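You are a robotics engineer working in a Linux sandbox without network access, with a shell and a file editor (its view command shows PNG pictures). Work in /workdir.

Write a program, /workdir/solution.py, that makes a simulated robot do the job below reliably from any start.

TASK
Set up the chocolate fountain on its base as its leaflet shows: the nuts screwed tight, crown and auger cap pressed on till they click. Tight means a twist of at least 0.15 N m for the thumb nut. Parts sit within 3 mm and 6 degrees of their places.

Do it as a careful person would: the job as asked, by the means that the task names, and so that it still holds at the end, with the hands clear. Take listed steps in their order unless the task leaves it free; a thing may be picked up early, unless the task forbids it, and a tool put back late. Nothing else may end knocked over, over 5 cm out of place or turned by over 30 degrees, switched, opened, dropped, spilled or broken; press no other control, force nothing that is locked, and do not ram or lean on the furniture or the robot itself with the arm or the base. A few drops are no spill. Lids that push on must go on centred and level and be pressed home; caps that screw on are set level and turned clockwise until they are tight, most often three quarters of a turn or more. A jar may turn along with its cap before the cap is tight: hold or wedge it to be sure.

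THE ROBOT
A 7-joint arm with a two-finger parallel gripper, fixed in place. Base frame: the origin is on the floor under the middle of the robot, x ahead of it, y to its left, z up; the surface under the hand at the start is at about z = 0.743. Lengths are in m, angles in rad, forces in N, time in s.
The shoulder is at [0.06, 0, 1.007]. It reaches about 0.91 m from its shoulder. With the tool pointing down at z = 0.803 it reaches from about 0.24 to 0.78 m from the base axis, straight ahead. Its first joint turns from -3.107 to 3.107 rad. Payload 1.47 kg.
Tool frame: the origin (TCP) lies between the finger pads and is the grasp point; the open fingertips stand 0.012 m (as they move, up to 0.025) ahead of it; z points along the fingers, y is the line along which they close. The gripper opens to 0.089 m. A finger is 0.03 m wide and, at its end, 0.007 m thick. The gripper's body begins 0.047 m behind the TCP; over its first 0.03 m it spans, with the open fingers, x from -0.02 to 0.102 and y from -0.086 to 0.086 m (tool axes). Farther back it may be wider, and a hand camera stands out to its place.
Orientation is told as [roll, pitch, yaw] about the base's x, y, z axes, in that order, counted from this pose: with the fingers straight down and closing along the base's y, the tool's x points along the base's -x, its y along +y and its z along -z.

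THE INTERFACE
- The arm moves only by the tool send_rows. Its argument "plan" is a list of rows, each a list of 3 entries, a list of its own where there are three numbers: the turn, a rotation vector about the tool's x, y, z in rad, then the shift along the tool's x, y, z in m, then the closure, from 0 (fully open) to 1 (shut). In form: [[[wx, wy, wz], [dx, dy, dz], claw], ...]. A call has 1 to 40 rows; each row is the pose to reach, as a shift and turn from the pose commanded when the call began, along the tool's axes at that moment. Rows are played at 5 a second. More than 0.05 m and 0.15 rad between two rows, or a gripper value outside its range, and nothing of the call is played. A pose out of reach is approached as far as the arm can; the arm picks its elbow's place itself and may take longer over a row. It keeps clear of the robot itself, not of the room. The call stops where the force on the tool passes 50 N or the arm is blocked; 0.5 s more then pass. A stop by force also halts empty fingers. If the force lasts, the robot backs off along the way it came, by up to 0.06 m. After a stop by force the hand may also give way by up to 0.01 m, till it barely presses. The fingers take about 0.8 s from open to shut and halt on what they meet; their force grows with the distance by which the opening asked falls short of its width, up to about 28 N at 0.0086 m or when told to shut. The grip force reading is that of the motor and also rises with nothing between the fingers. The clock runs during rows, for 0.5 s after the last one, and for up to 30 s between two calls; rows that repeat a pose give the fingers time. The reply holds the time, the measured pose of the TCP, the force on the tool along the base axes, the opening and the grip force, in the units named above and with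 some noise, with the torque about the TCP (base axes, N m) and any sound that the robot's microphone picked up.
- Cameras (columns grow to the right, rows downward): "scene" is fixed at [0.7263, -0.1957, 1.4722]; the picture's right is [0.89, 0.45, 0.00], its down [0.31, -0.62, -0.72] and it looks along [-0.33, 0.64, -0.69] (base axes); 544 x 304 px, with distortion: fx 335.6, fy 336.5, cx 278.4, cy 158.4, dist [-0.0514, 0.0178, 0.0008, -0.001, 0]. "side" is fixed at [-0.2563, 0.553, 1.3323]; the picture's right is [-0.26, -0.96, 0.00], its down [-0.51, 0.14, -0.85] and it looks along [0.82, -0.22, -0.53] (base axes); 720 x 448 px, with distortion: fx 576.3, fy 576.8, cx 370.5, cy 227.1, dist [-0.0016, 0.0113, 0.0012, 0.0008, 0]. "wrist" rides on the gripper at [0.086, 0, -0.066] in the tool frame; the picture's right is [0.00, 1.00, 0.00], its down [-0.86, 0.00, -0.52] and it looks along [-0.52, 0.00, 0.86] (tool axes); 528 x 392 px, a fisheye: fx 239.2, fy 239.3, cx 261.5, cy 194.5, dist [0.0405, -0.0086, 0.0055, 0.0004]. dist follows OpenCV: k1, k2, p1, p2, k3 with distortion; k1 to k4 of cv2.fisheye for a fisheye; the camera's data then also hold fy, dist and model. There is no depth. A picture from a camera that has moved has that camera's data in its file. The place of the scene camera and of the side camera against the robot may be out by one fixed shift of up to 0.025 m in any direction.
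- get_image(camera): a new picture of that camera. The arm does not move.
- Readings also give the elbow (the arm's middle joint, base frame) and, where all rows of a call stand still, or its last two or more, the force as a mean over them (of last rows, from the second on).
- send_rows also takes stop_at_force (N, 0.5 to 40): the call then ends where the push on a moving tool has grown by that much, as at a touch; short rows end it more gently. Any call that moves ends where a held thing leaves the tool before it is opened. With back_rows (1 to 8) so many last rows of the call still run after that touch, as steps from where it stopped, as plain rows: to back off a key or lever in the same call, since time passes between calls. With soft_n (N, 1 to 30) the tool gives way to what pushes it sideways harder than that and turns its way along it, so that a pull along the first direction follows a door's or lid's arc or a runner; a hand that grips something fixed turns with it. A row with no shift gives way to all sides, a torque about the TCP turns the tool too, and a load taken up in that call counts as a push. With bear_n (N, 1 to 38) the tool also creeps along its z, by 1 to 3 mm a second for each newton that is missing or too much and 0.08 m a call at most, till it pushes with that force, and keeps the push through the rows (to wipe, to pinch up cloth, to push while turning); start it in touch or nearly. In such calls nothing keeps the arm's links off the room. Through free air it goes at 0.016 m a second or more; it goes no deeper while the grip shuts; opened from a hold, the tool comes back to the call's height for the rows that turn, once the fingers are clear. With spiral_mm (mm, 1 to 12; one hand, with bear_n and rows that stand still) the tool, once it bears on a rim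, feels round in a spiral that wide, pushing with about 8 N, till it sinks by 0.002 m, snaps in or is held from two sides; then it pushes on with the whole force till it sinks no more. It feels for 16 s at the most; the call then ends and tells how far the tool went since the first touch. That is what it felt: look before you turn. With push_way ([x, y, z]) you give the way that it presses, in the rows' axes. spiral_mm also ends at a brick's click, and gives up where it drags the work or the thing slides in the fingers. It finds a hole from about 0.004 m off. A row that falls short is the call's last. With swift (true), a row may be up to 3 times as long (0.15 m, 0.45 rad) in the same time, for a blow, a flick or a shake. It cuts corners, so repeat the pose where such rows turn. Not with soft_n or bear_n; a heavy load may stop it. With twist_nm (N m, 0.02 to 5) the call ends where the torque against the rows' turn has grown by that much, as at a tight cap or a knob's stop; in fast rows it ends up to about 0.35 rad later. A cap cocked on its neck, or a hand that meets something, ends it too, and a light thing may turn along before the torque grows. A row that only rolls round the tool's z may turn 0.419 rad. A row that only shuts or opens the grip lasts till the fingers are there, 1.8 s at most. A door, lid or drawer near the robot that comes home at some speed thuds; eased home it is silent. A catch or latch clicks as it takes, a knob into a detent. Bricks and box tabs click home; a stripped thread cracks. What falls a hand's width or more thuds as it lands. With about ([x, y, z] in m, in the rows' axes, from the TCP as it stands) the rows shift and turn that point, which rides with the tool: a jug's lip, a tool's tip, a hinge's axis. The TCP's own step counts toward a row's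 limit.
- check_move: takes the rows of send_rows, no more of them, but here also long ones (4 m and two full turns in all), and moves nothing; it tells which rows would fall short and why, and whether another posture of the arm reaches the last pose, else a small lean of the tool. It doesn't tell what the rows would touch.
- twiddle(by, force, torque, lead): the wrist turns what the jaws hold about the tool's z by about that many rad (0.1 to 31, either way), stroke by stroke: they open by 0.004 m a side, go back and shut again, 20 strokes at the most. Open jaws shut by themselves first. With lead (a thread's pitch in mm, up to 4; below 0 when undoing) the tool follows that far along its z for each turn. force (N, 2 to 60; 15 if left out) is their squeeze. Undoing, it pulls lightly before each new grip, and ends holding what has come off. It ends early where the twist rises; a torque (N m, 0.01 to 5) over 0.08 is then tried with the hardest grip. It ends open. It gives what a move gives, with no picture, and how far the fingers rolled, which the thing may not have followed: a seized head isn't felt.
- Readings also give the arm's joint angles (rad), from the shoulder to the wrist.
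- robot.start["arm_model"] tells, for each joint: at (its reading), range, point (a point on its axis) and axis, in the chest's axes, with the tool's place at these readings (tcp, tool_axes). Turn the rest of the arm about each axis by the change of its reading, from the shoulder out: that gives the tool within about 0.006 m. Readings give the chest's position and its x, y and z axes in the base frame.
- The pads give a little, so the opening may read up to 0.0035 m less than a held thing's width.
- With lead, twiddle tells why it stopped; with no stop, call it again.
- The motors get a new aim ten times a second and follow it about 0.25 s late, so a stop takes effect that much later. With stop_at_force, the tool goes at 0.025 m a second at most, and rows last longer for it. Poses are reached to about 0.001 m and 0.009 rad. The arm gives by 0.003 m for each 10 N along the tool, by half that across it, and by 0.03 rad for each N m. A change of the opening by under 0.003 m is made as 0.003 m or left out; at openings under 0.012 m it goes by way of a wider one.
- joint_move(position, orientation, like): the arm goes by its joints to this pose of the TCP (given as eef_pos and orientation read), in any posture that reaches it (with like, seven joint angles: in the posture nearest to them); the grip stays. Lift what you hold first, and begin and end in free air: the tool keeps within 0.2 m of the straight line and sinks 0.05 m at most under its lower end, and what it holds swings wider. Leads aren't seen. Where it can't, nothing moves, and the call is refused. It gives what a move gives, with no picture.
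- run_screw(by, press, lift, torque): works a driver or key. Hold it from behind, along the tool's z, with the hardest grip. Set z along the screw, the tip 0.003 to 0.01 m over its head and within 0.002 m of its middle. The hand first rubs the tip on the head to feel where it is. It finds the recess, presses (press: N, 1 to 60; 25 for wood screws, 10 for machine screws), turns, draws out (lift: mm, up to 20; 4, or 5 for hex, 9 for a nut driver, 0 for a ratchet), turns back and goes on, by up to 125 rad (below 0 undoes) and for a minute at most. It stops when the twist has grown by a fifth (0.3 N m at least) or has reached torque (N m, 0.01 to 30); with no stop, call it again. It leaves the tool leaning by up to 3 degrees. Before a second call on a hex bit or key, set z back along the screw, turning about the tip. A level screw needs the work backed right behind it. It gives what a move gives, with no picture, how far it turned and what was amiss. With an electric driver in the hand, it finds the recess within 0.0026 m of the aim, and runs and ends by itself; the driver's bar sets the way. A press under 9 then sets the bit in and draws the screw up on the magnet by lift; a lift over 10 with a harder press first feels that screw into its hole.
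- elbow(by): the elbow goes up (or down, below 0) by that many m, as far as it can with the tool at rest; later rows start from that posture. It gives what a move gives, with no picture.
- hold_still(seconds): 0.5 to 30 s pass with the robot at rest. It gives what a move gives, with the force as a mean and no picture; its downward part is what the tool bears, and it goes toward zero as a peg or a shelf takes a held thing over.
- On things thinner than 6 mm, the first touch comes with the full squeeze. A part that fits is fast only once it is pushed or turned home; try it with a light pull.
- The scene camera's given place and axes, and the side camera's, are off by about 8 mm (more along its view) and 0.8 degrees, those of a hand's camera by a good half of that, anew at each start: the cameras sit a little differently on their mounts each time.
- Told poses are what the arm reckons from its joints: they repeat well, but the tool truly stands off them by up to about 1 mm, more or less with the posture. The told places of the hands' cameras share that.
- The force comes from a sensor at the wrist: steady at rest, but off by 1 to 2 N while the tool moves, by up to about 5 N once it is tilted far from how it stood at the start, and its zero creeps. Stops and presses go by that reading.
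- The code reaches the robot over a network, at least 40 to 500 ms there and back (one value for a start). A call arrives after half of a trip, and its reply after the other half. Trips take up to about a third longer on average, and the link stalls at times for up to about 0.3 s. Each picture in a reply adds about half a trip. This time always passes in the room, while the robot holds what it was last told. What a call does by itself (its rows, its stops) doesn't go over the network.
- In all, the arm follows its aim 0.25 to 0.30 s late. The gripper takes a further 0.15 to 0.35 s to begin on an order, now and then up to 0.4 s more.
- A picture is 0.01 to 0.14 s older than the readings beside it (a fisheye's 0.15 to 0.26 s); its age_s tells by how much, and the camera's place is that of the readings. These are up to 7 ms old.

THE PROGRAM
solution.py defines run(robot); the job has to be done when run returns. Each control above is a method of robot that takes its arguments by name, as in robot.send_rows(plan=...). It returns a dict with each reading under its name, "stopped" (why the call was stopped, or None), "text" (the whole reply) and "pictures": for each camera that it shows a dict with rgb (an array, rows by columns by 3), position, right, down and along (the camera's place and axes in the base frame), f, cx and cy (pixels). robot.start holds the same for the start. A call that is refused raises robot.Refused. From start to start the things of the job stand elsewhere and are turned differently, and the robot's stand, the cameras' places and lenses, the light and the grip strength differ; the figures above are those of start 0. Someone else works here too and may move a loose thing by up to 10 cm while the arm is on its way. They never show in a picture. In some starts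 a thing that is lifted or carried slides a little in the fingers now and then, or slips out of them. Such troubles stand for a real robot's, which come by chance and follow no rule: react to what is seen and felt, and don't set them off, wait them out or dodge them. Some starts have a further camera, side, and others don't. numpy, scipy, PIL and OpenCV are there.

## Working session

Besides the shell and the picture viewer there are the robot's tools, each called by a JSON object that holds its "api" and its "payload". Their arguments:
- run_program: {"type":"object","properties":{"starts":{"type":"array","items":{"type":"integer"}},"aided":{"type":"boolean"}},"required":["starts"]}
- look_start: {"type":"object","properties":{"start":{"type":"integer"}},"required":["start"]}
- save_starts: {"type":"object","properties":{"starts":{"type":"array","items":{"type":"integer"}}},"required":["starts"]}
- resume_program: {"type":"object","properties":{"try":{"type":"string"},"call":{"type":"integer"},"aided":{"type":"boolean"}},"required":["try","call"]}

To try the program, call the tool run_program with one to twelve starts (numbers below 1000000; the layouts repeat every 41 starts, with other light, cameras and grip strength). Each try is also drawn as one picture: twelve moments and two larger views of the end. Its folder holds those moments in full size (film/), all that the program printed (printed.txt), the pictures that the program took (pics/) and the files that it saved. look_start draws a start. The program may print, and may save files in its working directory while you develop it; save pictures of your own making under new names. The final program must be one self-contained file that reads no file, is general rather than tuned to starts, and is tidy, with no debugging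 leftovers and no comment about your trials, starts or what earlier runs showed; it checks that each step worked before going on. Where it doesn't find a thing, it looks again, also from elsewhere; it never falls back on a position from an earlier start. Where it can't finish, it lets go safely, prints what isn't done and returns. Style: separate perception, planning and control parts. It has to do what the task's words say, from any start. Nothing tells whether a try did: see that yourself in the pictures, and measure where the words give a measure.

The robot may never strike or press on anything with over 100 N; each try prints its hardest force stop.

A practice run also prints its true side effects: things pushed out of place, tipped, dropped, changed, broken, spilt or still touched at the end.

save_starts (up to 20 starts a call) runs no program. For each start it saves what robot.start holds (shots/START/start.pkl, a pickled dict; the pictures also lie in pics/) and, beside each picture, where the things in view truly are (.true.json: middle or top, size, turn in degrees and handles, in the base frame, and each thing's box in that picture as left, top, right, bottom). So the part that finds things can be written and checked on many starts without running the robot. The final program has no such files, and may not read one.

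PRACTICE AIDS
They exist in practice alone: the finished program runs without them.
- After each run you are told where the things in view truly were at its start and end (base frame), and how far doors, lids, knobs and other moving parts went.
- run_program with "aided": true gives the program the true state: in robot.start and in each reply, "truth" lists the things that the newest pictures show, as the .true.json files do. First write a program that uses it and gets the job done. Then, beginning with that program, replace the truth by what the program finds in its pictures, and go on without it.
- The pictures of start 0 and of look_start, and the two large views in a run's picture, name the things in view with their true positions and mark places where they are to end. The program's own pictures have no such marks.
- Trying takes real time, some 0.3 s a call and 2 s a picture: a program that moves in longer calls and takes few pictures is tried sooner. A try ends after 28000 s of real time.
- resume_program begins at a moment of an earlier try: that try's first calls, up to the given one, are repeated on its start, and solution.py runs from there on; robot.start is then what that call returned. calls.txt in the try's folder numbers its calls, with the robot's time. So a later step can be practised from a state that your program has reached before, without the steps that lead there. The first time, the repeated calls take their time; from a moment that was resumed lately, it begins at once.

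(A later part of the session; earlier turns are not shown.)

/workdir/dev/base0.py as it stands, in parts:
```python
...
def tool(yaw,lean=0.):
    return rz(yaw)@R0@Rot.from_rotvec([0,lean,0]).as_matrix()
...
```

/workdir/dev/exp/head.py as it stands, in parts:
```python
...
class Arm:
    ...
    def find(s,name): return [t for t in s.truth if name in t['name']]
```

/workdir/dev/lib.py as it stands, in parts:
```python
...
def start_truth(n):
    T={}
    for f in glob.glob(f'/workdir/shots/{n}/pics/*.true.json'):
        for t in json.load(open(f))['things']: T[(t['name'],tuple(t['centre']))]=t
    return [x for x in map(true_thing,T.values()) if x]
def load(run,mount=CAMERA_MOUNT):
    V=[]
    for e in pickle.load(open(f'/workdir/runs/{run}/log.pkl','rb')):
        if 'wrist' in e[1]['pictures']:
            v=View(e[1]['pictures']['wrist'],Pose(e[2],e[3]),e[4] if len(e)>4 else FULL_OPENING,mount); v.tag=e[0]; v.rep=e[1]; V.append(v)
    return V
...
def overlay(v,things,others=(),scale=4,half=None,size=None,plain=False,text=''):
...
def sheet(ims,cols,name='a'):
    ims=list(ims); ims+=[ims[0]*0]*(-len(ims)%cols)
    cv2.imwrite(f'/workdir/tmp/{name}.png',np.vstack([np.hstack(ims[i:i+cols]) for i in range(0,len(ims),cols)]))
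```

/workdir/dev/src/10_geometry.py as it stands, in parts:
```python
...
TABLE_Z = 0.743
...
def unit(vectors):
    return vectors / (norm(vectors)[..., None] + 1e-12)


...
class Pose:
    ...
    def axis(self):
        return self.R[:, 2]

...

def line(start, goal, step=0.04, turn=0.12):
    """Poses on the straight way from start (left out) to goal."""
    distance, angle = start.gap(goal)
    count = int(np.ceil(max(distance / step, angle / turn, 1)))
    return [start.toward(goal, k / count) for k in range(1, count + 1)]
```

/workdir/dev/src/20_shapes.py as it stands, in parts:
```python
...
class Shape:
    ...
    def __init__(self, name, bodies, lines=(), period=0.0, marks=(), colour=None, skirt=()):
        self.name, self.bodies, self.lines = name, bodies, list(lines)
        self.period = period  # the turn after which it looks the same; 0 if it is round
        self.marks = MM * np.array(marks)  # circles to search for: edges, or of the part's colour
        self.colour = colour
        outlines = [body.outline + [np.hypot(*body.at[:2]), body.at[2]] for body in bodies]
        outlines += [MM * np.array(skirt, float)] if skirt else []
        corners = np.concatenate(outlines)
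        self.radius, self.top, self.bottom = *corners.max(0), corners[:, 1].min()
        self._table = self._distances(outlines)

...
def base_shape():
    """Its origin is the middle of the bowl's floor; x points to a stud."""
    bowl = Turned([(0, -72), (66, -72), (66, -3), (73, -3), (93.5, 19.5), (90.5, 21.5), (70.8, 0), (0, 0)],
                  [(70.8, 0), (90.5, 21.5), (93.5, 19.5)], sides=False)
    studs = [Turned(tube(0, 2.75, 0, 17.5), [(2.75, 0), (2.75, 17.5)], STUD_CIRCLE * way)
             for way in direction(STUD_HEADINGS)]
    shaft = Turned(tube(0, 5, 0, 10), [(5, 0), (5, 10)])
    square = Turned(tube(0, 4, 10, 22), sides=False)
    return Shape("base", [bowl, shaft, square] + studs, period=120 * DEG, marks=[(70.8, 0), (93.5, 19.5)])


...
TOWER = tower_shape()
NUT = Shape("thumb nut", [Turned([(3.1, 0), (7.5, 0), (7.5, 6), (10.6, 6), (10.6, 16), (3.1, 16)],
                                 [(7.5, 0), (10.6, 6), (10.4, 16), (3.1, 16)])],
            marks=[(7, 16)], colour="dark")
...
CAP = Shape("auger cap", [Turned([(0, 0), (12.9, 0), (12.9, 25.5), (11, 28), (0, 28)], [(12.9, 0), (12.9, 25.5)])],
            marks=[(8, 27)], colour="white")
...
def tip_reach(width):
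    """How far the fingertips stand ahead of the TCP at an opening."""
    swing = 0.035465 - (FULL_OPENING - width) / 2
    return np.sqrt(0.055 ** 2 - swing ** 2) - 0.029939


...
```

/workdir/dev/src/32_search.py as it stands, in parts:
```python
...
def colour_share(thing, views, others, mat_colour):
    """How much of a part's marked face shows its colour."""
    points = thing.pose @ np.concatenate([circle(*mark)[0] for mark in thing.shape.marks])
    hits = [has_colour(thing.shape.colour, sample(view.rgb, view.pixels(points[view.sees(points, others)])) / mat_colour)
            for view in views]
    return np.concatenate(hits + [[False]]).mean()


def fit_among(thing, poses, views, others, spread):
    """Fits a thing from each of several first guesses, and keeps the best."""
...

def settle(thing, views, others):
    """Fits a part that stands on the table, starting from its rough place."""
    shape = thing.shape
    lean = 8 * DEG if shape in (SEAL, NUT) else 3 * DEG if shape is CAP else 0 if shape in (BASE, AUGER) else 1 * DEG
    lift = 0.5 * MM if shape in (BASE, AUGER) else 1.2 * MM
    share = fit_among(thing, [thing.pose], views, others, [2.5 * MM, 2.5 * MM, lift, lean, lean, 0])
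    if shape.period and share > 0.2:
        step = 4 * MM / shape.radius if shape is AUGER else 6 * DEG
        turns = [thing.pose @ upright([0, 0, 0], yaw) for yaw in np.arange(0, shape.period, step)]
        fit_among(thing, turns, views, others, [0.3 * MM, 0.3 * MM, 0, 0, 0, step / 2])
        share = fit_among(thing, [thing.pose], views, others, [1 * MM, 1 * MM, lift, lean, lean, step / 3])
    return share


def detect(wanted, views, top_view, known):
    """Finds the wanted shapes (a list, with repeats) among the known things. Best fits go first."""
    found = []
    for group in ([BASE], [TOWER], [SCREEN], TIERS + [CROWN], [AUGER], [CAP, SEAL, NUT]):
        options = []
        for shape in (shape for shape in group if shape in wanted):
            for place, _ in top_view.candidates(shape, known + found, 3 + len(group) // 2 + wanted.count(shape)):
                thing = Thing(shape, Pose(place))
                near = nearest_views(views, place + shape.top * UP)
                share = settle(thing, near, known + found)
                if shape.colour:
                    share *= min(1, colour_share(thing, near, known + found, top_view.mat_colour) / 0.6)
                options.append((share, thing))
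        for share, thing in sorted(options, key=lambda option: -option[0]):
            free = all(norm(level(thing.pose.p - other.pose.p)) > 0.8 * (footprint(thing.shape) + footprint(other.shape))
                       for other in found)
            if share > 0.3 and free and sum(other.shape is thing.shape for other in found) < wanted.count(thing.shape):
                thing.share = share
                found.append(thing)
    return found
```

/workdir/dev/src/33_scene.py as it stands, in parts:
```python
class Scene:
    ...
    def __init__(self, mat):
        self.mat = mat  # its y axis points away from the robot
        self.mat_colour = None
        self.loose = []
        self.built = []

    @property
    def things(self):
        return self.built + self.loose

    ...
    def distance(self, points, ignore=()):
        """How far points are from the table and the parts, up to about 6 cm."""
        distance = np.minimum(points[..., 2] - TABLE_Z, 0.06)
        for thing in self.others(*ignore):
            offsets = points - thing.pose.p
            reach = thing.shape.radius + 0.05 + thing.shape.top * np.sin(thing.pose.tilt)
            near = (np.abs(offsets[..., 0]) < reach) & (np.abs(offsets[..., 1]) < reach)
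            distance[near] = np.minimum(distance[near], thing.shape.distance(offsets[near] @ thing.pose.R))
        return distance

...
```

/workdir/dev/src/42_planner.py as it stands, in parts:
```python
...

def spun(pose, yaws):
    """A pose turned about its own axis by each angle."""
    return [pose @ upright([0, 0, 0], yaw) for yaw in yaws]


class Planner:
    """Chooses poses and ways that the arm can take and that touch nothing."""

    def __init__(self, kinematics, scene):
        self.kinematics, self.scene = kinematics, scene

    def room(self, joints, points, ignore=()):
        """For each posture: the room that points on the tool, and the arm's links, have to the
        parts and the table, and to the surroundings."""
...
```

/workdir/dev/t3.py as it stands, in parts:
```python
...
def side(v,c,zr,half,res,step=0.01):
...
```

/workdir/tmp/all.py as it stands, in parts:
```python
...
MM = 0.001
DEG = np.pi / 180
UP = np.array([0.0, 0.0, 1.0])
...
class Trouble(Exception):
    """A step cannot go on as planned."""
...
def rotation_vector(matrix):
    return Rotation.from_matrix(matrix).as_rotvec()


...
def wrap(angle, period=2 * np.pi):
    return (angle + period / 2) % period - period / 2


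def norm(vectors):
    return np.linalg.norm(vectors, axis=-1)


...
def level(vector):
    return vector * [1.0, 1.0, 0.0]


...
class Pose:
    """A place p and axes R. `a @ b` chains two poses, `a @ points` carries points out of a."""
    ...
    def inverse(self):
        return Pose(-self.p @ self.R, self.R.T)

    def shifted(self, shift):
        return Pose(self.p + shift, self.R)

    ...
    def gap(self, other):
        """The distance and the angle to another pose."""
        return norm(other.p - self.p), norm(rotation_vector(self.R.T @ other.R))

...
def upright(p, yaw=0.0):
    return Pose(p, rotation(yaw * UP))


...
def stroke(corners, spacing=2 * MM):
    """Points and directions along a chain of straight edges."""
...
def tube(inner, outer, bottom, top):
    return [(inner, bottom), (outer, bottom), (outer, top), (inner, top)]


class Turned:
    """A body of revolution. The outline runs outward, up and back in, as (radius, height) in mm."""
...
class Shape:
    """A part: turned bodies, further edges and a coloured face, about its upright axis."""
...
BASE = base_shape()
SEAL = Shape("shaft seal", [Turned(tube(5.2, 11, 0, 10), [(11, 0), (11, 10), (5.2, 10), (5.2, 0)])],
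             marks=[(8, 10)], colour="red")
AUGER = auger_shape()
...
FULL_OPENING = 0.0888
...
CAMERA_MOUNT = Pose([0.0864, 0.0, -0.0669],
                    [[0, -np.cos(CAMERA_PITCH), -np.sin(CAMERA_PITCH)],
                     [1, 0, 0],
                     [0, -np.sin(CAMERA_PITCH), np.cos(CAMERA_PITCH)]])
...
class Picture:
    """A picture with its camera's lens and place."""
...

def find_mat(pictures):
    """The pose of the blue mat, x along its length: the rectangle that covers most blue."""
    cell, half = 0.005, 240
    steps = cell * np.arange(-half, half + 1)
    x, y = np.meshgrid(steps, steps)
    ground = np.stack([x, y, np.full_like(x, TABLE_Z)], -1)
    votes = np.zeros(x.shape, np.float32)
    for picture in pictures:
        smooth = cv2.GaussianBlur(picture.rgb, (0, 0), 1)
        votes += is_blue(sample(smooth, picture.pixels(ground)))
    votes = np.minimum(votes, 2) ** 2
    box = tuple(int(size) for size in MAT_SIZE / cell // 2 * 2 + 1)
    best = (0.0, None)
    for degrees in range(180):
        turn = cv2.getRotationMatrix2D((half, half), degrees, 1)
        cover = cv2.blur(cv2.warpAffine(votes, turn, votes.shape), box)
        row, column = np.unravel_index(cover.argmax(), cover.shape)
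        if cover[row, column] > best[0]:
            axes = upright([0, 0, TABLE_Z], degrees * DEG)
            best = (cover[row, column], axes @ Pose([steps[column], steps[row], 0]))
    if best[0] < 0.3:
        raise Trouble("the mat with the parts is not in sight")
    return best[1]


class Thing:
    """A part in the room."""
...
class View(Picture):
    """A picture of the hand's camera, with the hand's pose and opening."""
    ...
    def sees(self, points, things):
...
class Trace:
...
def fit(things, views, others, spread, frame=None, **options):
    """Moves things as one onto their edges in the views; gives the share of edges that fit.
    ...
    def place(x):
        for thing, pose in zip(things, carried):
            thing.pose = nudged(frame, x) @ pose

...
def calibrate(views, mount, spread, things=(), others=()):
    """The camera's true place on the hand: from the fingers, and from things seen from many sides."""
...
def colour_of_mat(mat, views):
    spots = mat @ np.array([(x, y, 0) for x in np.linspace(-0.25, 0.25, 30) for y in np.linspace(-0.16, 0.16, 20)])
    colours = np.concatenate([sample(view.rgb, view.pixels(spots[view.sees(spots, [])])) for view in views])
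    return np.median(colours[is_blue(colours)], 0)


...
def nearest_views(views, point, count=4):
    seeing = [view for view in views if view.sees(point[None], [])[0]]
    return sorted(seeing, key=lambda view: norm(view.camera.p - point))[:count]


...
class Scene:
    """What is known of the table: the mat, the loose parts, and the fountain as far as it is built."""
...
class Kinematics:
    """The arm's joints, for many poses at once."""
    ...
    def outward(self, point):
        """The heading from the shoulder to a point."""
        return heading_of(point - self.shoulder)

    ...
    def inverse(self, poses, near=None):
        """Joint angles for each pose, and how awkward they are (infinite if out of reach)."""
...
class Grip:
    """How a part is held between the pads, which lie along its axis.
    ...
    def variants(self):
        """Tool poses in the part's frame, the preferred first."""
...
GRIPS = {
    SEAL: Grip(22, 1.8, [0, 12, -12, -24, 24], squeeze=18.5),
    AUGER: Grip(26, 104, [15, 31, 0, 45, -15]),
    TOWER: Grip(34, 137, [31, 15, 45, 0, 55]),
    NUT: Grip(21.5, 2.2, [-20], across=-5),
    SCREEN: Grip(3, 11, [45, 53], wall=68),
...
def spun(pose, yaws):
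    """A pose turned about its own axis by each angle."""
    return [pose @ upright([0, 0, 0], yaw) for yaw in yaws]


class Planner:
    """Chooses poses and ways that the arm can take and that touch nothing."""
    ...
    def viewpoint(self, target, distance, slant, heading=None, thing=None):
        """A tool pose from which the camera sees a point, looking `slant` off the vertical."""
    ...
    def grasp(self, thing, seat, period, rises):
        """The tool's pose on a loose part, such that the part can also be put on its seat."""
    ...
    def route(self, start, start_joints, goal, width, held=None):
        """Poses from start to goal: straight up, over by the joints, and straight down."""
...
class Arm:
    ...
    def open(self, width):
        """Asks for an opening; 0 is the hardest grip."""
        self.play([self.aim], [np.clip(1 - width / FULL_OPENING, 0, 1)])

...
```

View /workdir/tmp/a.png

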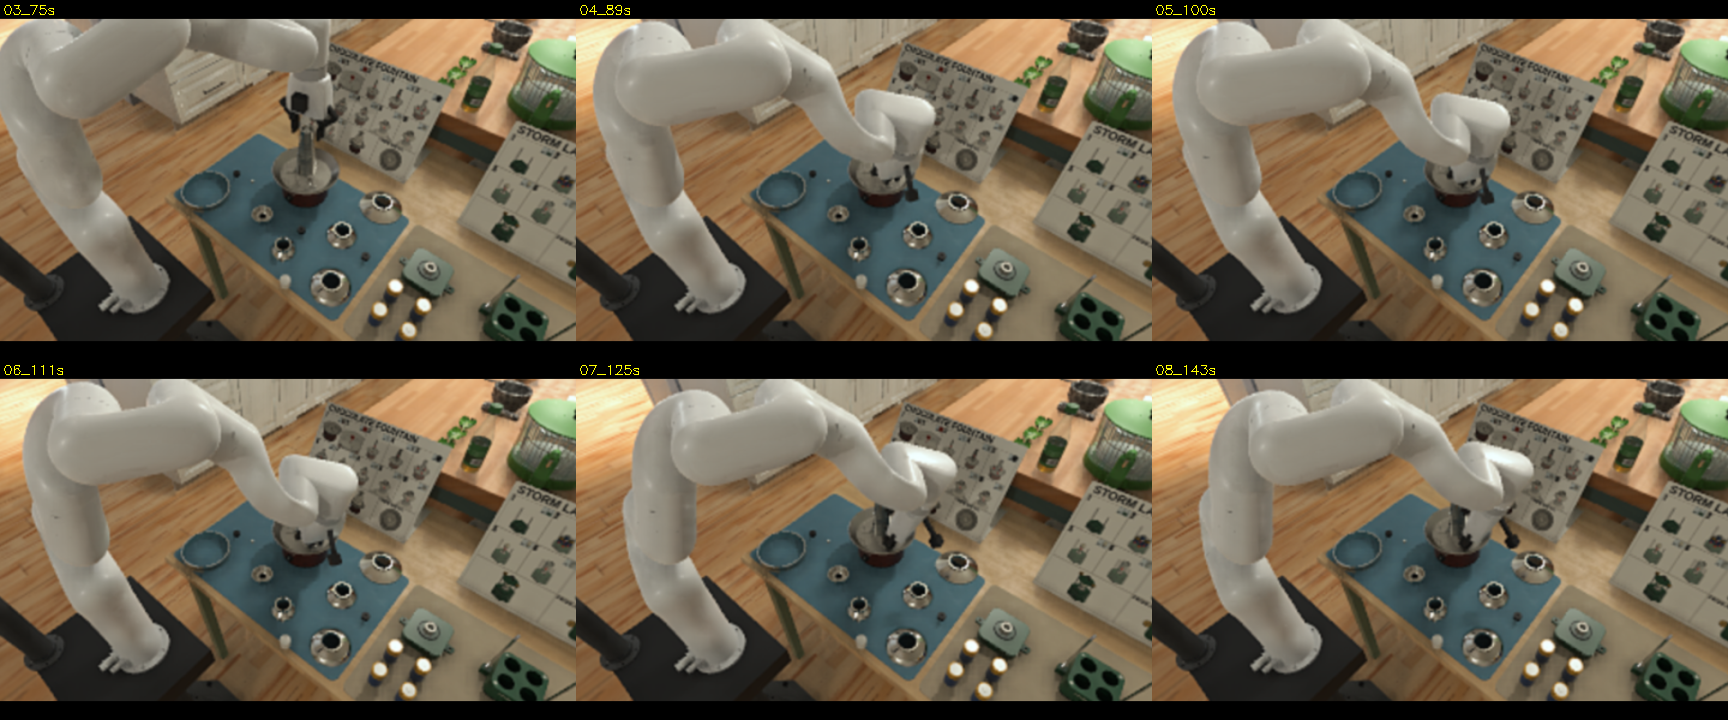

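```bash
cd /workdir; cat > dev/t16.py <<'EOF'
exec(open('/workdir/dev/lib.py').read())
s=pickle.load(open('/workdir/shots/7/start.pkl','rb')); K=Kinematics(s)
print(K.limits)
for lean,lim in ((-20,55),(-14,40)):
  print('lean',lean,' phi:',' '.join(f'{p:4d}' for p in range(0,181,15)))
  for r in (0.5,0.54,0.56,0.58,0.60,0.62,0.64,0.66,0.69):
    B=np.array([0.06+r,0,0.815]); out=[]
    for phi in range(0,181,15):
        base=upright(B,phi*DEG)
        G=next(Grip(21.5,2.2,[lean],across=-5).variants()); H=np.arange(-lim,lim+1,5)*DEG
        tools=[p@G for p in spun(base@Pose([.0497,0,.004]),H)]
        q,c=K.inverse(tools); ok=np.isfinite(c); run=best=0
        for k,o in enumerate(ok):
            run=run+1 if o and (run==0 or abs(q[k]-q[k-1]).max()<.5) else int(o); best=max(best,run)
        out.append(max(best-1,0)*5)
    print(f'   r {r:.2f}    ',' '.join(f'{o:4d}' for o in out))
for n in range(30):
    b=[t for t in start_truth(n) if t.shape is BASE]
    if b:
        b=b[0]; d=b.pose.p-K.shoulder; print(n,'r %.3f phi %.0f'%(np.hypot(*d[:2]),wrap(b.pose.yaw-K.outward(b.pose.p),120*DEG)/DEG),end=' | ')
EOF
python3 dev/t16.py
```

```text
[[-3.05  3.05]
 [-2.02  2.06]
 [-3.05  3.05]
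 [-0.05  3.16]
 [-3.05  3.05]
 [-1.66  3.11]
 [-3.05  3.05]]
lean -20  phi:    0   15   30   45   60   75   90  105  120  135  150  165  180
   r 0.50      110  110  110  110  110  110  110  110  110   90   75   55   40
   r 0.54      110  110  110  110  110  110  110  110  110  100   80   65   45
   r 0.56       45  110  110  110  110  110  110  110  110   95   80   65   50
   r 0.58       15   30   45   70  110  110  110  110  110   95   80   65   50
   r 0.60        0   10   30   50   75  100  110  110  110   95   80   65   50
   r 0.62        0    0   15   35   55   80  105  110  110   95   80   65   50
   r 0.64        0    0    5   20   40   65   90  110  110   95   80   65   50
   r 0.66        0    0    0   10   30   50   75  100  110   95   80   65   50
   r 0.69        0    0    0    0   15   35   55   80  100   95   80   65   50
lean -14  phi:    0   15   30   45   60   75   90  105  120  135  150  165  180
   r 0.50       80   80   80   80   80   80   80   80   80   80   65   50   30
   r 0.54       80   80   80   80   80   80   80   80   80   80   65   50   30
   r 0.56       80   80   80   80   80   80   80   80   80   80   65   50   30
   r 0.58       80   80   80   80   80   80   80   80   80   80   65   50   30
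   r 0.60        5   20   40   80   80   80   80   80   80   80   65   50   30
   r 0.62        0    0   15   35   65   80   80   80   80   80   65   50   30
   r 0.64        0    0    0   15   40   70   80   80   80   80   65   50   30
   r 0.66        0    0    0    0   20   45   75   80   80   80   65   50   30
   r 0.69        0    0    0    0    0   20   45   75   80   80   65   50   30
0 r 0.655 phi -0 | 1 r 0.675 phi 8 | 2 r 0.617 phi -28 | 3 r 0.536 phi 24 | 4 r 0.501 phi 12 | 5 r 0.611 phi 6 | 6 r 0.661 phi 6 | 7 r 0.501 phi 12 | 8 r 0.514 phi 18 | 9 r 0.532 phi 23 | 10 r 0.684 phi 15 | 11 r 0.692 phi 18 | 12 r 0.667 phi 10 | 13 r 0.562 phi 7 | 14 r 0.658 phi 1 | 15 r 0.624 phi 8 | 16 r 0.682 phi 16 | 17 r 0.667 phi 10 | 18 r 0.575 phi 13 | 19 r 0.613 phi 23 | 20 r 0.501 phi 9 | 21 r 0.551 phi 42 | 22 r 0.580 phi 13 | 23 r 0.661 phi 6 | 24 r 0.667 phi 10 | 25 r 0.618 phi 8 | 26 r 0.569 phi 12 | 27 r 0.567 phi 1 | 28 r 0.501 phi 12 | 29 r 0.667 phi 10 | 
```

```bash
cd /workdir; python3 - <<'EOF'
exec(open('/workdir/dev/lib.py').read())
# close views of the shaft square and the auger, to see what a fit of their turn can use
ims=[]
for run in ('004_start0','005_start0','006_start0','006_start4','006_start18'):
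    V=load(run); n=int(run.split('start')[1]); T=start_truth(n); b=[t for t in T if t.shape is BASE][0]
    print(run,[(v.tag,round(norm(v.camera.p-b.pose.p),2)) for v in V if norm(v.camera.p-b.pose.p)<0.2 and v.sees(b.pose.p[None],[])[0]])
    for v in V:
        if norm(v.camera.p-b.pose.p)<0.17 and v.sees(b.pose.p[None],[])[0] and len(ims)<12:
            th=Thing(SEAL,b.pose.shifted(.006*UP)); ims.append(overlay(v,[th],half=32,size=256,plain=True,text=run+v.tag))
sheet(ims,6)
for n in range(30):
    T=start_truth(n); a=[t for t in T if t.shape is AUGER]; b=[t for t in T if t.shape is BASE]
    if a and b: print(n,round(wrap(a[0].pose.yaw-b[0].pose.yaw+np.pi/2)/DEG),end=' | ')
EOF
```

```text
004_start0 [('base', np.float64(0.16)), ('base', np.float64(0.16)), ('base', np.float64(0.16)), ('base', np.float64(0.16)), ('leaf', np.float64(0.15))]
005_start0 []
006_start0 [('base', np.float64(0.16)), ('base', np.float64(0.16)), ('base', np.float64(0.16)), ('base', np.float64(0.16)), ('base', np.float64(0.19)), ('base', np.float64(0.19)), ('base', np.float64(0.16)), ('base', np.float64(0.16)), ('base', np.float64(0.16)), ('base', np.float64(0.15)), ('base', np.float64(0.18)), ('base', np.float64(0.18))]
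006_start4 [('base', np.float64(0.16)), ('base', np.float64(0.16)), ('base', np.float64(0.16)), ('base', np.float64(0.16)), ('base', np.float64(0.16)), ('base', np.float64(0.16)), ('base', np.float64(0.16)), ('base', np.float64(0.16)), ('base', np.float64(0.16)), ('base', np.float64(0.16)), ('base', np.float64(0.16)), ('base', np.float64(0.15)), ('base', np.float64(0.18)), ('base', np.float64(0.18))]
006_start18 [('base', np.float64(0.16)), ('base', np.float64(0.16)), ('base', np.float64(0.16)), ('base', np.float64(0.16)), ('base', np.float64(0.19)), ('base', np.float64(0.19)), ('base', np.float64(0.16)), ('base', np.float64(0.16)), ('base', np.float64(0.16)), ('base', np.float64(0.15)), ('base', np.float64(0.18)), ('base', np.float64(0.18))]
0 2 | 1 2 | 2 -91 | 3 0 | 4 0 | 5 0 | 6 0 | 7 0 | 8 0 | 9 0 | 10 -1 | 11 0 | 12 0 | 13 0 | 14 0 | 15 2 | 16 -2 | 17 0 | 18 -2 | 19 2 | 20 2 | 21 84 | 22 2 | 23 0 | 24 0 | 25 -2 | 26 0 | 27 1 | 28 0 | 29 0 | 
```

View /workdir/tmp/a.png

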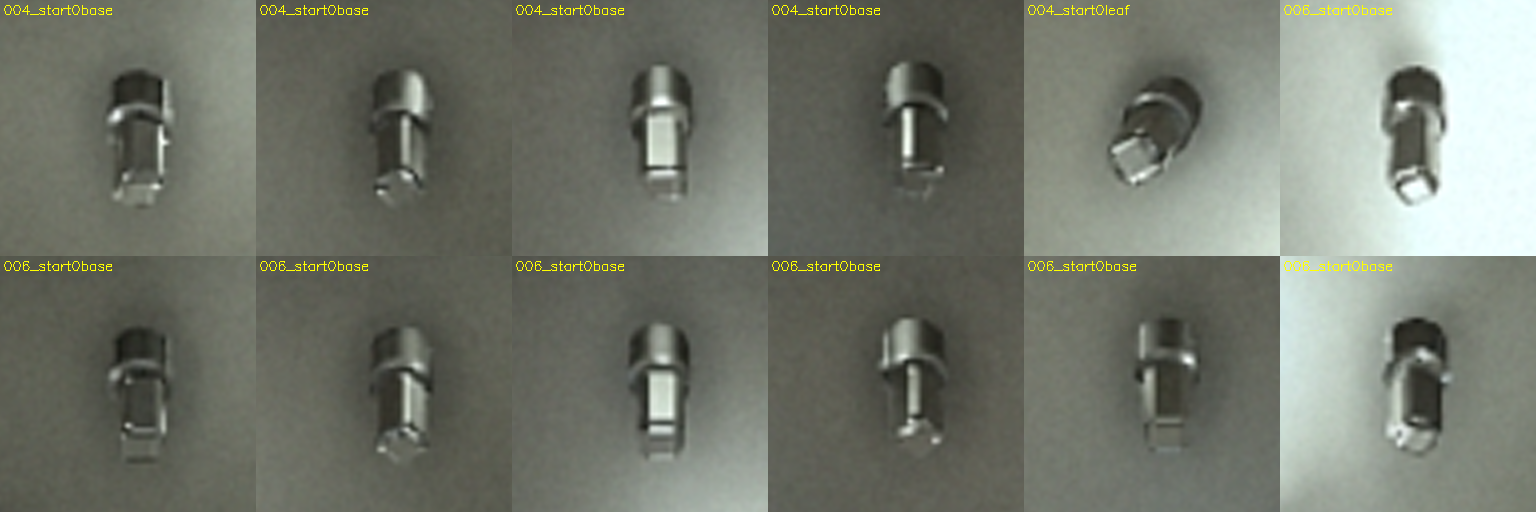

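```bash
cd /workdir; cat > dev/t18.py <<'EOF'
exec(open('/workdir/dev/lib.py').read())
def square_shape(half,top,neck):
    corners=np.array([(1,1,0),(-1,1,0),(-1,-1,0),(1,-1,0),(1,1,0)])*half*MM
    lines=[stroke(corners+top*MM*UP,0.7*MM)]+[stroke([c+11*MM*UP,c+neck*MM*UP],0.9*MM) for c in corners[:4]]
    return Shape("square",[Turned(tube(0,half,10,top),sides=False)],lines,90*DEG)
D=[]
for run in ('004_start0','006_start0','006_start4','006_start18'):
    V=load(run); n=int(run.split('start')[1]); T=start_truth(n); b=[t for t in T if t.shape is BASE][0]
    m,s=calibrate(V[:8],CAMERA_MOUNT,[4*MM,4*MM,10*MM]+[0.012]*3)
    V=[v for v in V if norm(v.camera.p-b.pose.p)<0.2 and v.sees(b.pose.p[None],[])[0]]
    for v in V: v.camera=v.tool@m
    m,s=calibrate(V[:8],m,[1*MM]*3+[0.007]*3,[b])
    for v in V:
        v.camera=v.tool@m; bb=Thing(BASE,b.pose); fit([bb],[v],[],[1*MM,1*MM,0.2*MM,0,0,0.5*DEG]); D.append((v,bb.pose))
for half,top,neck in ((3,22,20),(3,23,21),(3,24,22),(3.3,22,20),(3.3,23,21),(2.8,22,20),(3,21,19)):
    S=square_shape(half,top,neck); R=[]
    for v,p in D:
        r=[]
        for y in (0,120,240):
            th=Thing(S,p@upright([0,0,0],y*DEG)); r.append(fit([th],[v],[],[0.2*MM,0.2*MM,0.2*MM,0,0,0],rounds=1,tries=50))
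        R.append(r)
    R=np.array(R); print(half,top,R.mean(0),(R.argmax(1)==0).mean(),((R[1:]+R[:-1]).argmax(1)==0).mean())
EOF
python3 dev/t18.py
```

```text
3 22 [0.4  0.34 0.33] 0.5581395348837209 0.6428571428571429
3 23 [0.45 0.36 0.34] 0.6046511627906976 0.6904761904761905
3 24 [0.45 0.37 0.36] 0.6511627906976745 0.7380952380952381
3.3 22 [0.35 0.32 0.29] 0.4883720930232558 0.5476190476190477
3.3 23 [0.38 0.33 0.29] 0.5348837209302325 0.6190476190476191
2.8 22 [0.43 0.34 0.35] 0.5813953488372093 0.6904761904761905
3 21 [0.34 0.32 0.31] 0.5116279069767442 0.5238095238095238
```

```bash
cd /workdir; python3 - <<'EOF'
import re
p='dev/src/20_shapes.py'; s=open(p).read()
s=s.replace("""        outlines = [body.outline + [np.hypot(*body.at[:2]), body.at[2]] for body in bodies]
""","""        outlines = [body.outline for body in bodies if not body.at.any()]
""")
s=s.replace("square = Turned(tube(0, 4, 10, 22), sides=False)","square = Turned(tube(0, 4, 10, 24), sides=False)")
open(p,'w').write(s)

p='dev/src/33_scene.py'; s=open(p).read()
s=s.replace("""        self.loose = []
        self.built = []
""","""        self.loose = []
        self.built = []
        self.unknown = AUGER.top  # how tall things may be that have not been found
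""")
s=s.replace("np.minimum(points[..., 2] - TABLE_Z, 0.06)","np.minimum(points[..., 2] - TABLE_Z - self.unknown, 0.06)")
open(p,'w').write(s)
EOF
cat > dev/src/34_tracking.py <<'EOF'
def refit(thing, views, others, mat_colour):
    """Fits a loose part to close views; tells whether it is still there."""
    shape, before = thing.shape, thing.pose
    lean = 4 * DEG if shape in (SEAL, NUT) else 0.3 * DEG if shape is AUGER else 1.5 * DEG
    share = fit_among(thing, [before], views, others, [1.5 * MM, 1.5 * MM, 0.7 * MM, lean, lean, 0])
    if shape.period:
        share = fit_turn(thing, views, others)
    if shape.colour:
        share *= min(1, colour_share(thing, views, others, mat_colour) / 0.5)
    thing.share = share
    if share < 0.25:
        thing.pose = before
    return share >= 0.25


def fit_held(thing, view, others):
    """Fits a part between the pads, where it may have slid or swung; gives the share that fits."""
    start, closing = thing.pose, view.tool.R[:, 1]
    sideways = unit(np.cross(closing, start.axis))
    frame = Pose(view.tool @ [0, 0, tip_reach(view.width) - 6 * MM],
                 np.c_[sideways, np.cross(start.axis, sideways), start.axis])
    spin = 1 * DEG if thing.shape.period else 0
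    results = []
    for slide, swing, handicap in ((0.5 * MM, 0.8 * DEG, 0.0), (4 * MM, 7 * DEG, 0.08)):
        thing.pose = start
        share = fit([thing], [view], others, [slide, 0.2 * MM, slide, 0.3 * DEG, swing, spin], frame)
        results.append((share - handicap, share, thing.pose))
    _, thing.share, thing.pose = max(results, key=lambda result: result[0])
    return thing.share


def carry(things, pose):
    """Moves things as one, so that the first gets to a pose."""
    change = pose @ things[0].pose.inverse()
    for thing in things:
        thing.pose = change @ thing.pose


def fit_fountain(built, views, others, shift=1 * MM, turn=0.0):
    """Fits the base with all that is on it; with `turn`, it is looked for that far either way."""
    share = fit(built, views, others, [shift, shift, 0.3 * MM, 0, 0, 0.4 * DEG])
    if turn:
        middle, results = built[0].pose, []
        for pose in spun(middle, np.arange(-turn, turn + DEG, 4 * DEG)):
            carry(built, pose)
            results.append((fit(built, views, others, [0.2 * MM, 0.2 * MM, 0, 0, 0, 2 * DEG], rounds=1, tries=100),
                            built[0].pose))
        carry(built, max(results, key=lambda result: result[0])[1])
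        share = fit(built, views, others, [1 * MM, 1 * MM, 0.3 * MM, 0, 0, 1 * DEG])
    return share


def fit_seated(thing, seat, views, others, height):
    """Fits a part that was put on its seat, where it may have stayed up to `height` too high."""
    guesses = [seat.shifted(rise * UP) for rise in np.arange(0, height + MM, 3 * MM)]
    lean = min(6 * DEG, 1.5 * MM / thing.shape.radius, 3 * MM / thing.shape.top)
    thing.share = fit_among(thing, guesses, views, others, [0.5 * MM, 0.5 * MM, 1.2 * MM, lean, lean, 0])
    return thing.share
EOF
python3 - <<'EOF'
p='/workdir/dev/src/32_search.py'; s=open(p).read()
old=s[s.index("def settle("):s.index("def detect(")]
new='''def fit_turn(thing, views, others):
    """Finds how a part that is not round is turned about its axis."""
    shape = thing.shape
    step = 18 * DEG if shape is AUGER else 6 * DEG
    lean = 1 * DEG if shape is TOWER else 0
    fit_among(thing, spun(thing.pose, np.arange(0, shape.period, step)), views, others,
              [0.3 * MM, 0.3 * MM, 0, 0, 0, step / 2])
    return fit_among(thing, [thing.pose], views, others, [1 * MM, 1 * MM, 0.4 * MM, lean, lean, step / 3])


def settle(thing, views, others):
    """Fits a part that stands on the table, starting from its rough place."""
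    shape = thing.shape
    lean = 8 * DEG if shape in (SEAL, NUT) else 3 * DEG if shape is CAP else 0 if shape in (BASE, AUGER) else 1 * DEG
    lift = 0.5 * MM if shape in (BASE, AUGER) else 1.2 * MM
    share = fit_among(thing, [thing.pose], views, others, [2.5 * MM, 2.5 * MM, lift, lean, lean, 0])
    return fit_turn(thing, views, others) if shape.period and share > 0.2 else share


'''
s=s.replace(old,new); open(p,'w').write(s)
p='/workdir/dev/src/42_planner.py'; s=open(p).read()
old=s[s.index("def spun("):s.index("class Planner")]
s=s.replace(old,''); open(p,'w').write(s)
p='/workdir/dev/src/10_geometry.py'; s=open(p).read()
s=s.replace("def line(",old+"def line("); open(p,'w').write(s)
EOF
grep -n "text" runs/020_start7/printed.txt | head -3; python3 - <<'EOF'
import pickle
for r in ('013_start7','020_start7','014_start7'):
    c=pickle.load(open(f'/workdir/runs/{r}/calls.pkl','rb'))
    seen=set()
    for e in c:
        st=e[3]['stopped']
        if st and st[:30] not in seen: seen.add(st[:30]); print(r,repr(st))
print(c[-1][3]['text'])
EOF
```

```text
020_start7 'stopped in row 2: the held thing left the tool; the commanded pose is now the measured one'
020_start7 'stopped in row 3: the held thing left the tool; the commanded pose is now the measured one'
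014_start7 'stopped in row 14: the torque grew by the amount asked; the commanded pose is now the measured one'
time_s: 304.9
eef_pos: [0.5118, -0.1516, 0.8498]
orientation: [-0.002, -0.347, 0.142]
wrist_force: [-1.2, 0.9, -0.7]
torque: [0.15, -0.17, 0.05]
gripper_width: 0.0213
grip_force: 27.5
joint angles: [0.045, 0.066, -0.38, 2.445, 0.518, 0.367, 2.21]
elbow: [0.1291, -0.0161, 1.2959]
joints allow a turn about the tool's z of: [0.873, -5.236]
chest position: [0.0001, -0.0, 1.0072]
chest axes: [[1.0, 0.0, 0.0], [0.0, 1.0, 0.0], [0.0, 0.0, 1.0]]
stopped in row 14: the torque grew by the amount asked; the commanded pose is now the measured one
```

```bash
cd /workdir; cat > dev/src/50_arm.py <<'EOF'
# ======================================================================================
# Control
# ======================================================================================


class Arm:
    """Moves the arm. Its `aim` is where the tool would stand if nothing pushed against it."""

    GIVE = 0.3 * MM  # how far to give way for each newton of sideways push

    def __init__(self, robot):
        self.robot = robot
        self.kinematics = Kinematics(robot.start)
        self._read(robot.start)
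        self.aim = self.pose
        self.claw = 0.0

    def _read(self, reply):
        axes = Rotation.from_euler("xyz", reply["orientation"]).as_matrix() @ np.diag([-1.0, 1.0, -1.0])
        self.pose = Pose(reply["eef_pos"], axes)
        self.force = np.array(reply["wrist_force"])
        self.torque = np.array(reply["torque"])
        self.width = reply["gripper_width"]
        self.joints = np.array(reply["joint angles"])
        self.stopped = reply["stopped"]
        self.clicked = any(sound in reply["text"] for sound in ("snap", "click"))

    @staticmethod
    def claw_for(width):
        return float(np.clip(1 - width / FULL_OPENING, 0, 1))

    def play(self, poses, claws=None, **options):
        """Goes through the poses; tells whether it got to their end."""
        claws = claws or [self.claw] * len(poses)
        for first in range(0, len(poses), 40):
            part = list(zip(poses, claws))[first:first + 40]
            steps = [(self.aim.inverse() @ pose, claw) for pose, claw in part]
            plan = [[rotation_vector(step.R).tolist(), step.p.tolist(), claw] for step, claw in steps]
            self._read(self.robot.send_rows(plan=plan, **options))
            self.aim, self.claw = part[-1]
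            if self.stopped:
                self.aim = self.pose
                return False
        return True

    def move(self, goal, step=0.04, turn=0.12, rest=1, **options):
        return self.play(line(self.aim, goal, step, turn) + [goal] * rest, **options)

    def reach(self, goal):
        """Goes to a pose nearby in free air, and makes up for what the tool then stands off it."""
        for _ in range(3):
            self.aim = self.pose
            distance, angle = self.pose.gap(goal)
            if distance < 0.35 * MM and angle < 0.3 * DEG:
                return
            if not self.move(goal, 0.02, 0.08, rest=2):
                raise Trouble(self.stopped)

    def swing(self, goal, joints):
        """Goes by the joints, through free air; tells whether that could be done."""
        angles = Rotation.from_matrix(goal.R @ np.diag([-1.0, 1.0, -1.0])).as_euler("xyz")
        try:
            self._read(self.robot.joint_move(position=goal.p.tolist(), orientation=angles.tolist(),
                                             like=joints.tolist()))
        except self.robot.Refused:
            return False
        self.aim = self.pose
        return not self.stopped

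    def advance(self, shift, force=4.0, step=3 * MM):
        """Goes straight on, but stops at a touch; tells whether it touched."""
        start, way = self.aim, unit(shift)
        if self.move(start.shifted(shift), step, rest=2, stop_at_force=force):
            return False
        self.aim = start.shifted((self.pose.p - start.p) @ way * way)
        return True

    def press(self, limit, done):
        """Touches what is under the fingertips and pushes it down, ever harder, until done().

        Tells whether it got that far before the push reached its limit.
        """
        unloaded = self.force
        if not self.advance(-0.02 * UP, step=2 * MM):
            return False
        aims, finished = [self.aim], done()
        while not finished and self.force[2] - unloaded[2] < limit and len(aims) < 40:
            aims.append(self.aim.shifted(self.GIVE * level(self.force - unloaded) - 1.5 * MM * UP))
            stopped = not self.play([aims[-1]] * 2)
            finished = done()
            if stopped:
                aims = [self.aim]
                break
        self.play(aims[::-2] + line(aims[0], aims[0].shifted(8 * MM * UP), 4 * MM))
        return finished

    def twist_about(self, point):
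        """The torque on the tool about the vertical through a point."""
        return (self.torque + np.cross(self.pose.p - point, self.force))[2]

    def open(self, width):
        """Asks for an opening; 0 is the hardest grip."""
        self.play([self.aim], [self.claw_for(width)])

    def rest(self, seconds=0.5):
        self._read(self.robot.hold_still(seconds=seconds))

    def picture(self, camera="wrist"):
        return self.robot.get_image(camera=camera)["pictures"][camera]


EOF
cat > dev/src/60_worker.py <<'EOF'
class Worker:
    """The robot's skills: to travel, look, pick up, put down and press, always checking by eye."""

    def __init__(self, robot):
        self.arm = Arm(robot)
        mat = find_mat([Picture(data) for data in robot.start["pictures"].values()])
        if mat.R[:, 1] @ (mat.p - self.arm.kinematics.shoulder) < 0:
            mat = mat @ upright([0, 0, 0], np.pi)
        self.scene = Scene(mat)
        self.planner = Planner(self.arm.kinematics, self.scene)
        self.mount = CAMERA_MOUNT
        self.calibrated = False
        self.held = None
        self.in_hand = None  # the held part's pose in the tool frame

    # -- moving

    def held_pose(self):
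        return self.arm.pose @ self.in_hand

    def travel(self, goal, width=None):
        """Goes to a pose by a free way. Empty fingers take the given opening on the way."""
        arm = self.arm
        if width is not None:
            arm.claw = arm.claw_for(width)
        for _ in range(3):
            if self.held:
                self.held.pose = self.held_pose()
            arm.aim = arm.pose
            poses, joints = self.planner.route(arm.pose, arm.joints, goal, max(arm.width, width or 0), self.held)
            arm.play(poses + [goal] * 2)
            if arm.stopped and "held thing" in arm.stopped:
                raise Trouble(f"the {self.held.shape.name if self.held else 'load'} left the fingers")
            if not arm.stopped and arm.pose.gap(goal)[0] < 0.012:
                return arm.reach(goal)
            self.untangle()
        raise Trouble(f"the arm does not get there: {arm.stopped}")

    def untangle(self):
        """Rises into free air and takes a plain posture there."""
        arm = self.arm
        self.rise(max(0.02, AUGER.top + 0.17 + TABLE_Z - arm.pose.p[2]))
        goal = self.planner.resting_pose(arm.pose, self.held)
        joints = arm.kinematics.inverse([goal])[0][0]
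        for elbow in (0, 0.7, -0.7):
            if arm.swing(goal, joints + [0, 0, elbow, 0, 0, 0, 0]):
                return

    def rise(self, height):
        self.arm.move(self.arm.aim.shifted(height * UP), 0.015)

    # -- looking

    def look(self):
        self.arm.rest()
        if self.held:
            self.held.pose = self.held_pose()
        return View(self.arm.picture(), self.arm.pose, self.arm.width, self.mount)

    def look_at(self, point, distance, slant, heading=None, thing=None):
        self.travel(self.planner.viewpoint(point, distance, slant, heading, thing), FULL_OPENING)
        return self.look()

    def in_the_way(self, *things):
        """All that may hide the given things."""
        return self.scene.others(*things) + ([self.held] if self.held and self.held not in things else [])

    def survey(self, wanted):
        """Finds the base and the wanted loose parts anew, with further views while some are missing."""
        scene, views = self.scene, []
        scene.loose, scene.unknown = [], max((shape.top for shape in wanted), default=0)
        for spots, slant in SURVEY_ROUNDS:
            for spot in spots:
                try:
                    views.append(self.look_at(scene.mat @ [*spot, 0], 0.32, slant))
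                except Trouble:
                    continue
            if len(views) < 2:
                continue
            if not self.calibrated:
                self.mount = calibrate(views, CAMERA_MOUNT, [4 * MM, 4 * MM, 10 * MM] + [0.012] * 3)[0]
                scene.mat_colour = colour_of_mat(scene.mat, views)
            if not self.find_fountain(views):
                continue
            if not self.calibrated:
                self.mount = calibrate(views, self.mount, [1 * MM] * 3 + [0.007] * 3, [scene.base])[0]
                self.calibrated = True
            scene.loose = detect(wanted, views, scene.top_view(views), scene.built)
            if len(scene.loose) == len(wanted):
                break
        if not scene.built:
            raise Trouble("the base is not to be found")
        scene.unknown = max((shape.top for shape in wanted if not scene.find(shape)), default=0)

    def find_fountain(self, views):
        scene = self.scene
        if scene.built and fit_fountain(scene.built, nearest_views(views, scene.base.pose.p), []) > 0.3:
            return True
        for base in detect([BASE], views, scene.top_view(views), []):
            if scene.built:
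                carry(scene.built, upright(base.pose.p, scene.base.pose.yaw))
                fit_fountain(scene.built, nearest_views(views, base.pose.p), [], turn=60 * DEG)
            else:
                scene.built = [base]
            return True
        return False

    def check_fountain(self, views, ignore=()):
        """Fits the fountain to fresh views, so that it is known as the hand now stands."""
        scene = self.scene
        before = scene.base.pose
        others = [thing for thing in self.in_the_way(*scene.built) if thing not in ignore]
        scene.base.share = fit_fountain(scene.built, views, others)
        if scene.base.share < 0.2:
            carry(scene.built, before)
        return scene.base.share >= 0.2

    def check_held(self):
        """Takes a picture and fits the held part in it."""
        view = self.look()
        if fit_held(self.held, view, []) < 0.2:
            raise Trouble(f"the {self.held.shape.name} is not seen between the fingers")
        self.in_hand = view.tool.inverse() @ self.held.pose
        return view

    # -- handling

    def pick(self, thing, seat):
        """Looks twice on the way down to a loose part, grips it and lifts it a little."""
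        arm, scene, grip = self.arm, self.scene, GRIPS[thing.shape]
        tool, views = self.planner.grasp(thing, seat), []
        for height in (grip.lift + 0.03, 0.025):
            self.travel(tool.shifted(height * UP), grip.opening)
            views.append(self.look())
            if not refit(thing, views, scene.others(thing), scene.mat_colour):
                raise Trouble(f"the {thing.shape.name} is no longer where it was")
            tool = self.planner.grasp(thing, seat, near=tool)
        self.travel(tool.shifted(0.025 * UP))
        if arm.advance(tool.p - arm.pose.p, step=5 * MM) and arm.pose.p[2] > tool.p[2] + 2 * MM:
            raise Trouble(f"the fingers met something on their way to the {thing.shape.name}")
        arm.open(grip.squeeze)
        if not grip.holds(arm.width):
            arm.open(grip.opening)
            raise Trouble(f"the fingers did not close on the {thing.shape.name}")
        scene.loose.remove(thing)
        self.held, self.in_hand = thing, grip.centred(arm.pose.inverse() @ thing.pose)
        if not arm.move(arm.aim.shifted(grip.lift * UP), 0.008):
            raise Trouble(f"the {thing.shape.name} did not come up: {arm.stopped}")
        self.check_held()

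    def hover(self, pose):
        """Brings the held part to a pose close by."""
        self.arm.reach(pose @ self.in_hand.inverse())

    def aim_at(self, seat, height):
        """Sets the held part that high over its seat, as both are seen in one picture."""
        for _ in range(3):
            self.hover(seat.pose.shifted(height * UP))
            view = self.check_held()
            self.check_fountain([view])
            distance, angle = self.held.pose.gap(seat.pose.shifted(height * UP))
            if distance < 1.5 * MM and angle < 2 * DEG:
                break
        self.hover(seat.pose.shifted(height * UP))

    def bring(self, seat):
        """Carries the held part over its seat, turned the way that suits the arm."""
        seat.turn(self.planner.turn_for(seat, self.in_hand, self.held))
        self.travel(seat.pose.shifted(seat.heights[0] * UP) @ self.in_hand.inverse())
        for height in seat.heights:
            self.lower_to(seat, height)
            self.aim_at(seat, height)

    def height_over(self, seat):
        return self.held_pose().p[2] - seat.pose.p[2]

    def lower_to(self, seat, height, slack=2 * MM, turns=(0.0,)):
        """Lowers the held part. Where it catches too high, it tries other turns and places."""
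        if self.height_over(seat) < height + 1 * MM:
            return
        for offset, turn in itertools.product(SEARCH, turns):
            if offset.any() or turn:
                self.rise(3 * MM)
                self.hover((seat.pose @ upright(offset, turn)).shifted(self.height_over(seat) * UP))
            self.arm.advance((height - self.height_over(seat)) * UP)
            if self.arm.stopped and "held thing" in self.arm.stopped:
                break
            if self.height_over(seat) < height + slack:
                return seat.turn(turn)
        raise Trouble(f"the {self.held.shape.name} does not go down")

    def release(self, rise=0.03):
        """Lets go of the held part and draws the hand up."""
        thing = self.held
        thing.pose, self.held = self.held_pose(), None
        self.scene.loose.append(thing)
        self.arm.open(GRIPS[thing.shape].release)
        self.rise(rise)
        return thing

    def press(self, point, width, limit, done):
        """Presses on a point from above with the fingertips."""
        self.travel(self.planner.fingertips_over(point, width), width)
        return self.arm.press(limit, done)

    def fingertip_height(self):
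        tool = self.arm.pose
        return (tool @ [0, 0, tip_reach(self.arm.width)])[2] - 14 * MM * abs(tool.R[2, 0])

    def sits(self, thing, seat, tolerance=2 * MM, height=0.012):
        """Looks whether a part sits on its seat, from where the hand is and then from elsewhere."""
        views = [self.look()]
        for turn in (None, -50 * DEG, 50 * DEG):
            if turn is not None:
                top = seat.pose @ (thing.shape.top * UP)
                views.append(self.look_at(top, 0.2, 35 * DEG, seat.side(self.arm.kinematics) + turn, thing))
            self.check_fountain(views[-1:], [thing])
            share = fit_seated(thing, seat.pose, views, self.in_the_way(thing), height)
            if share > 0.25 and seat.holds(thing, tolerance):
                return True
        return False


EOF
```

```text
(no output)
```

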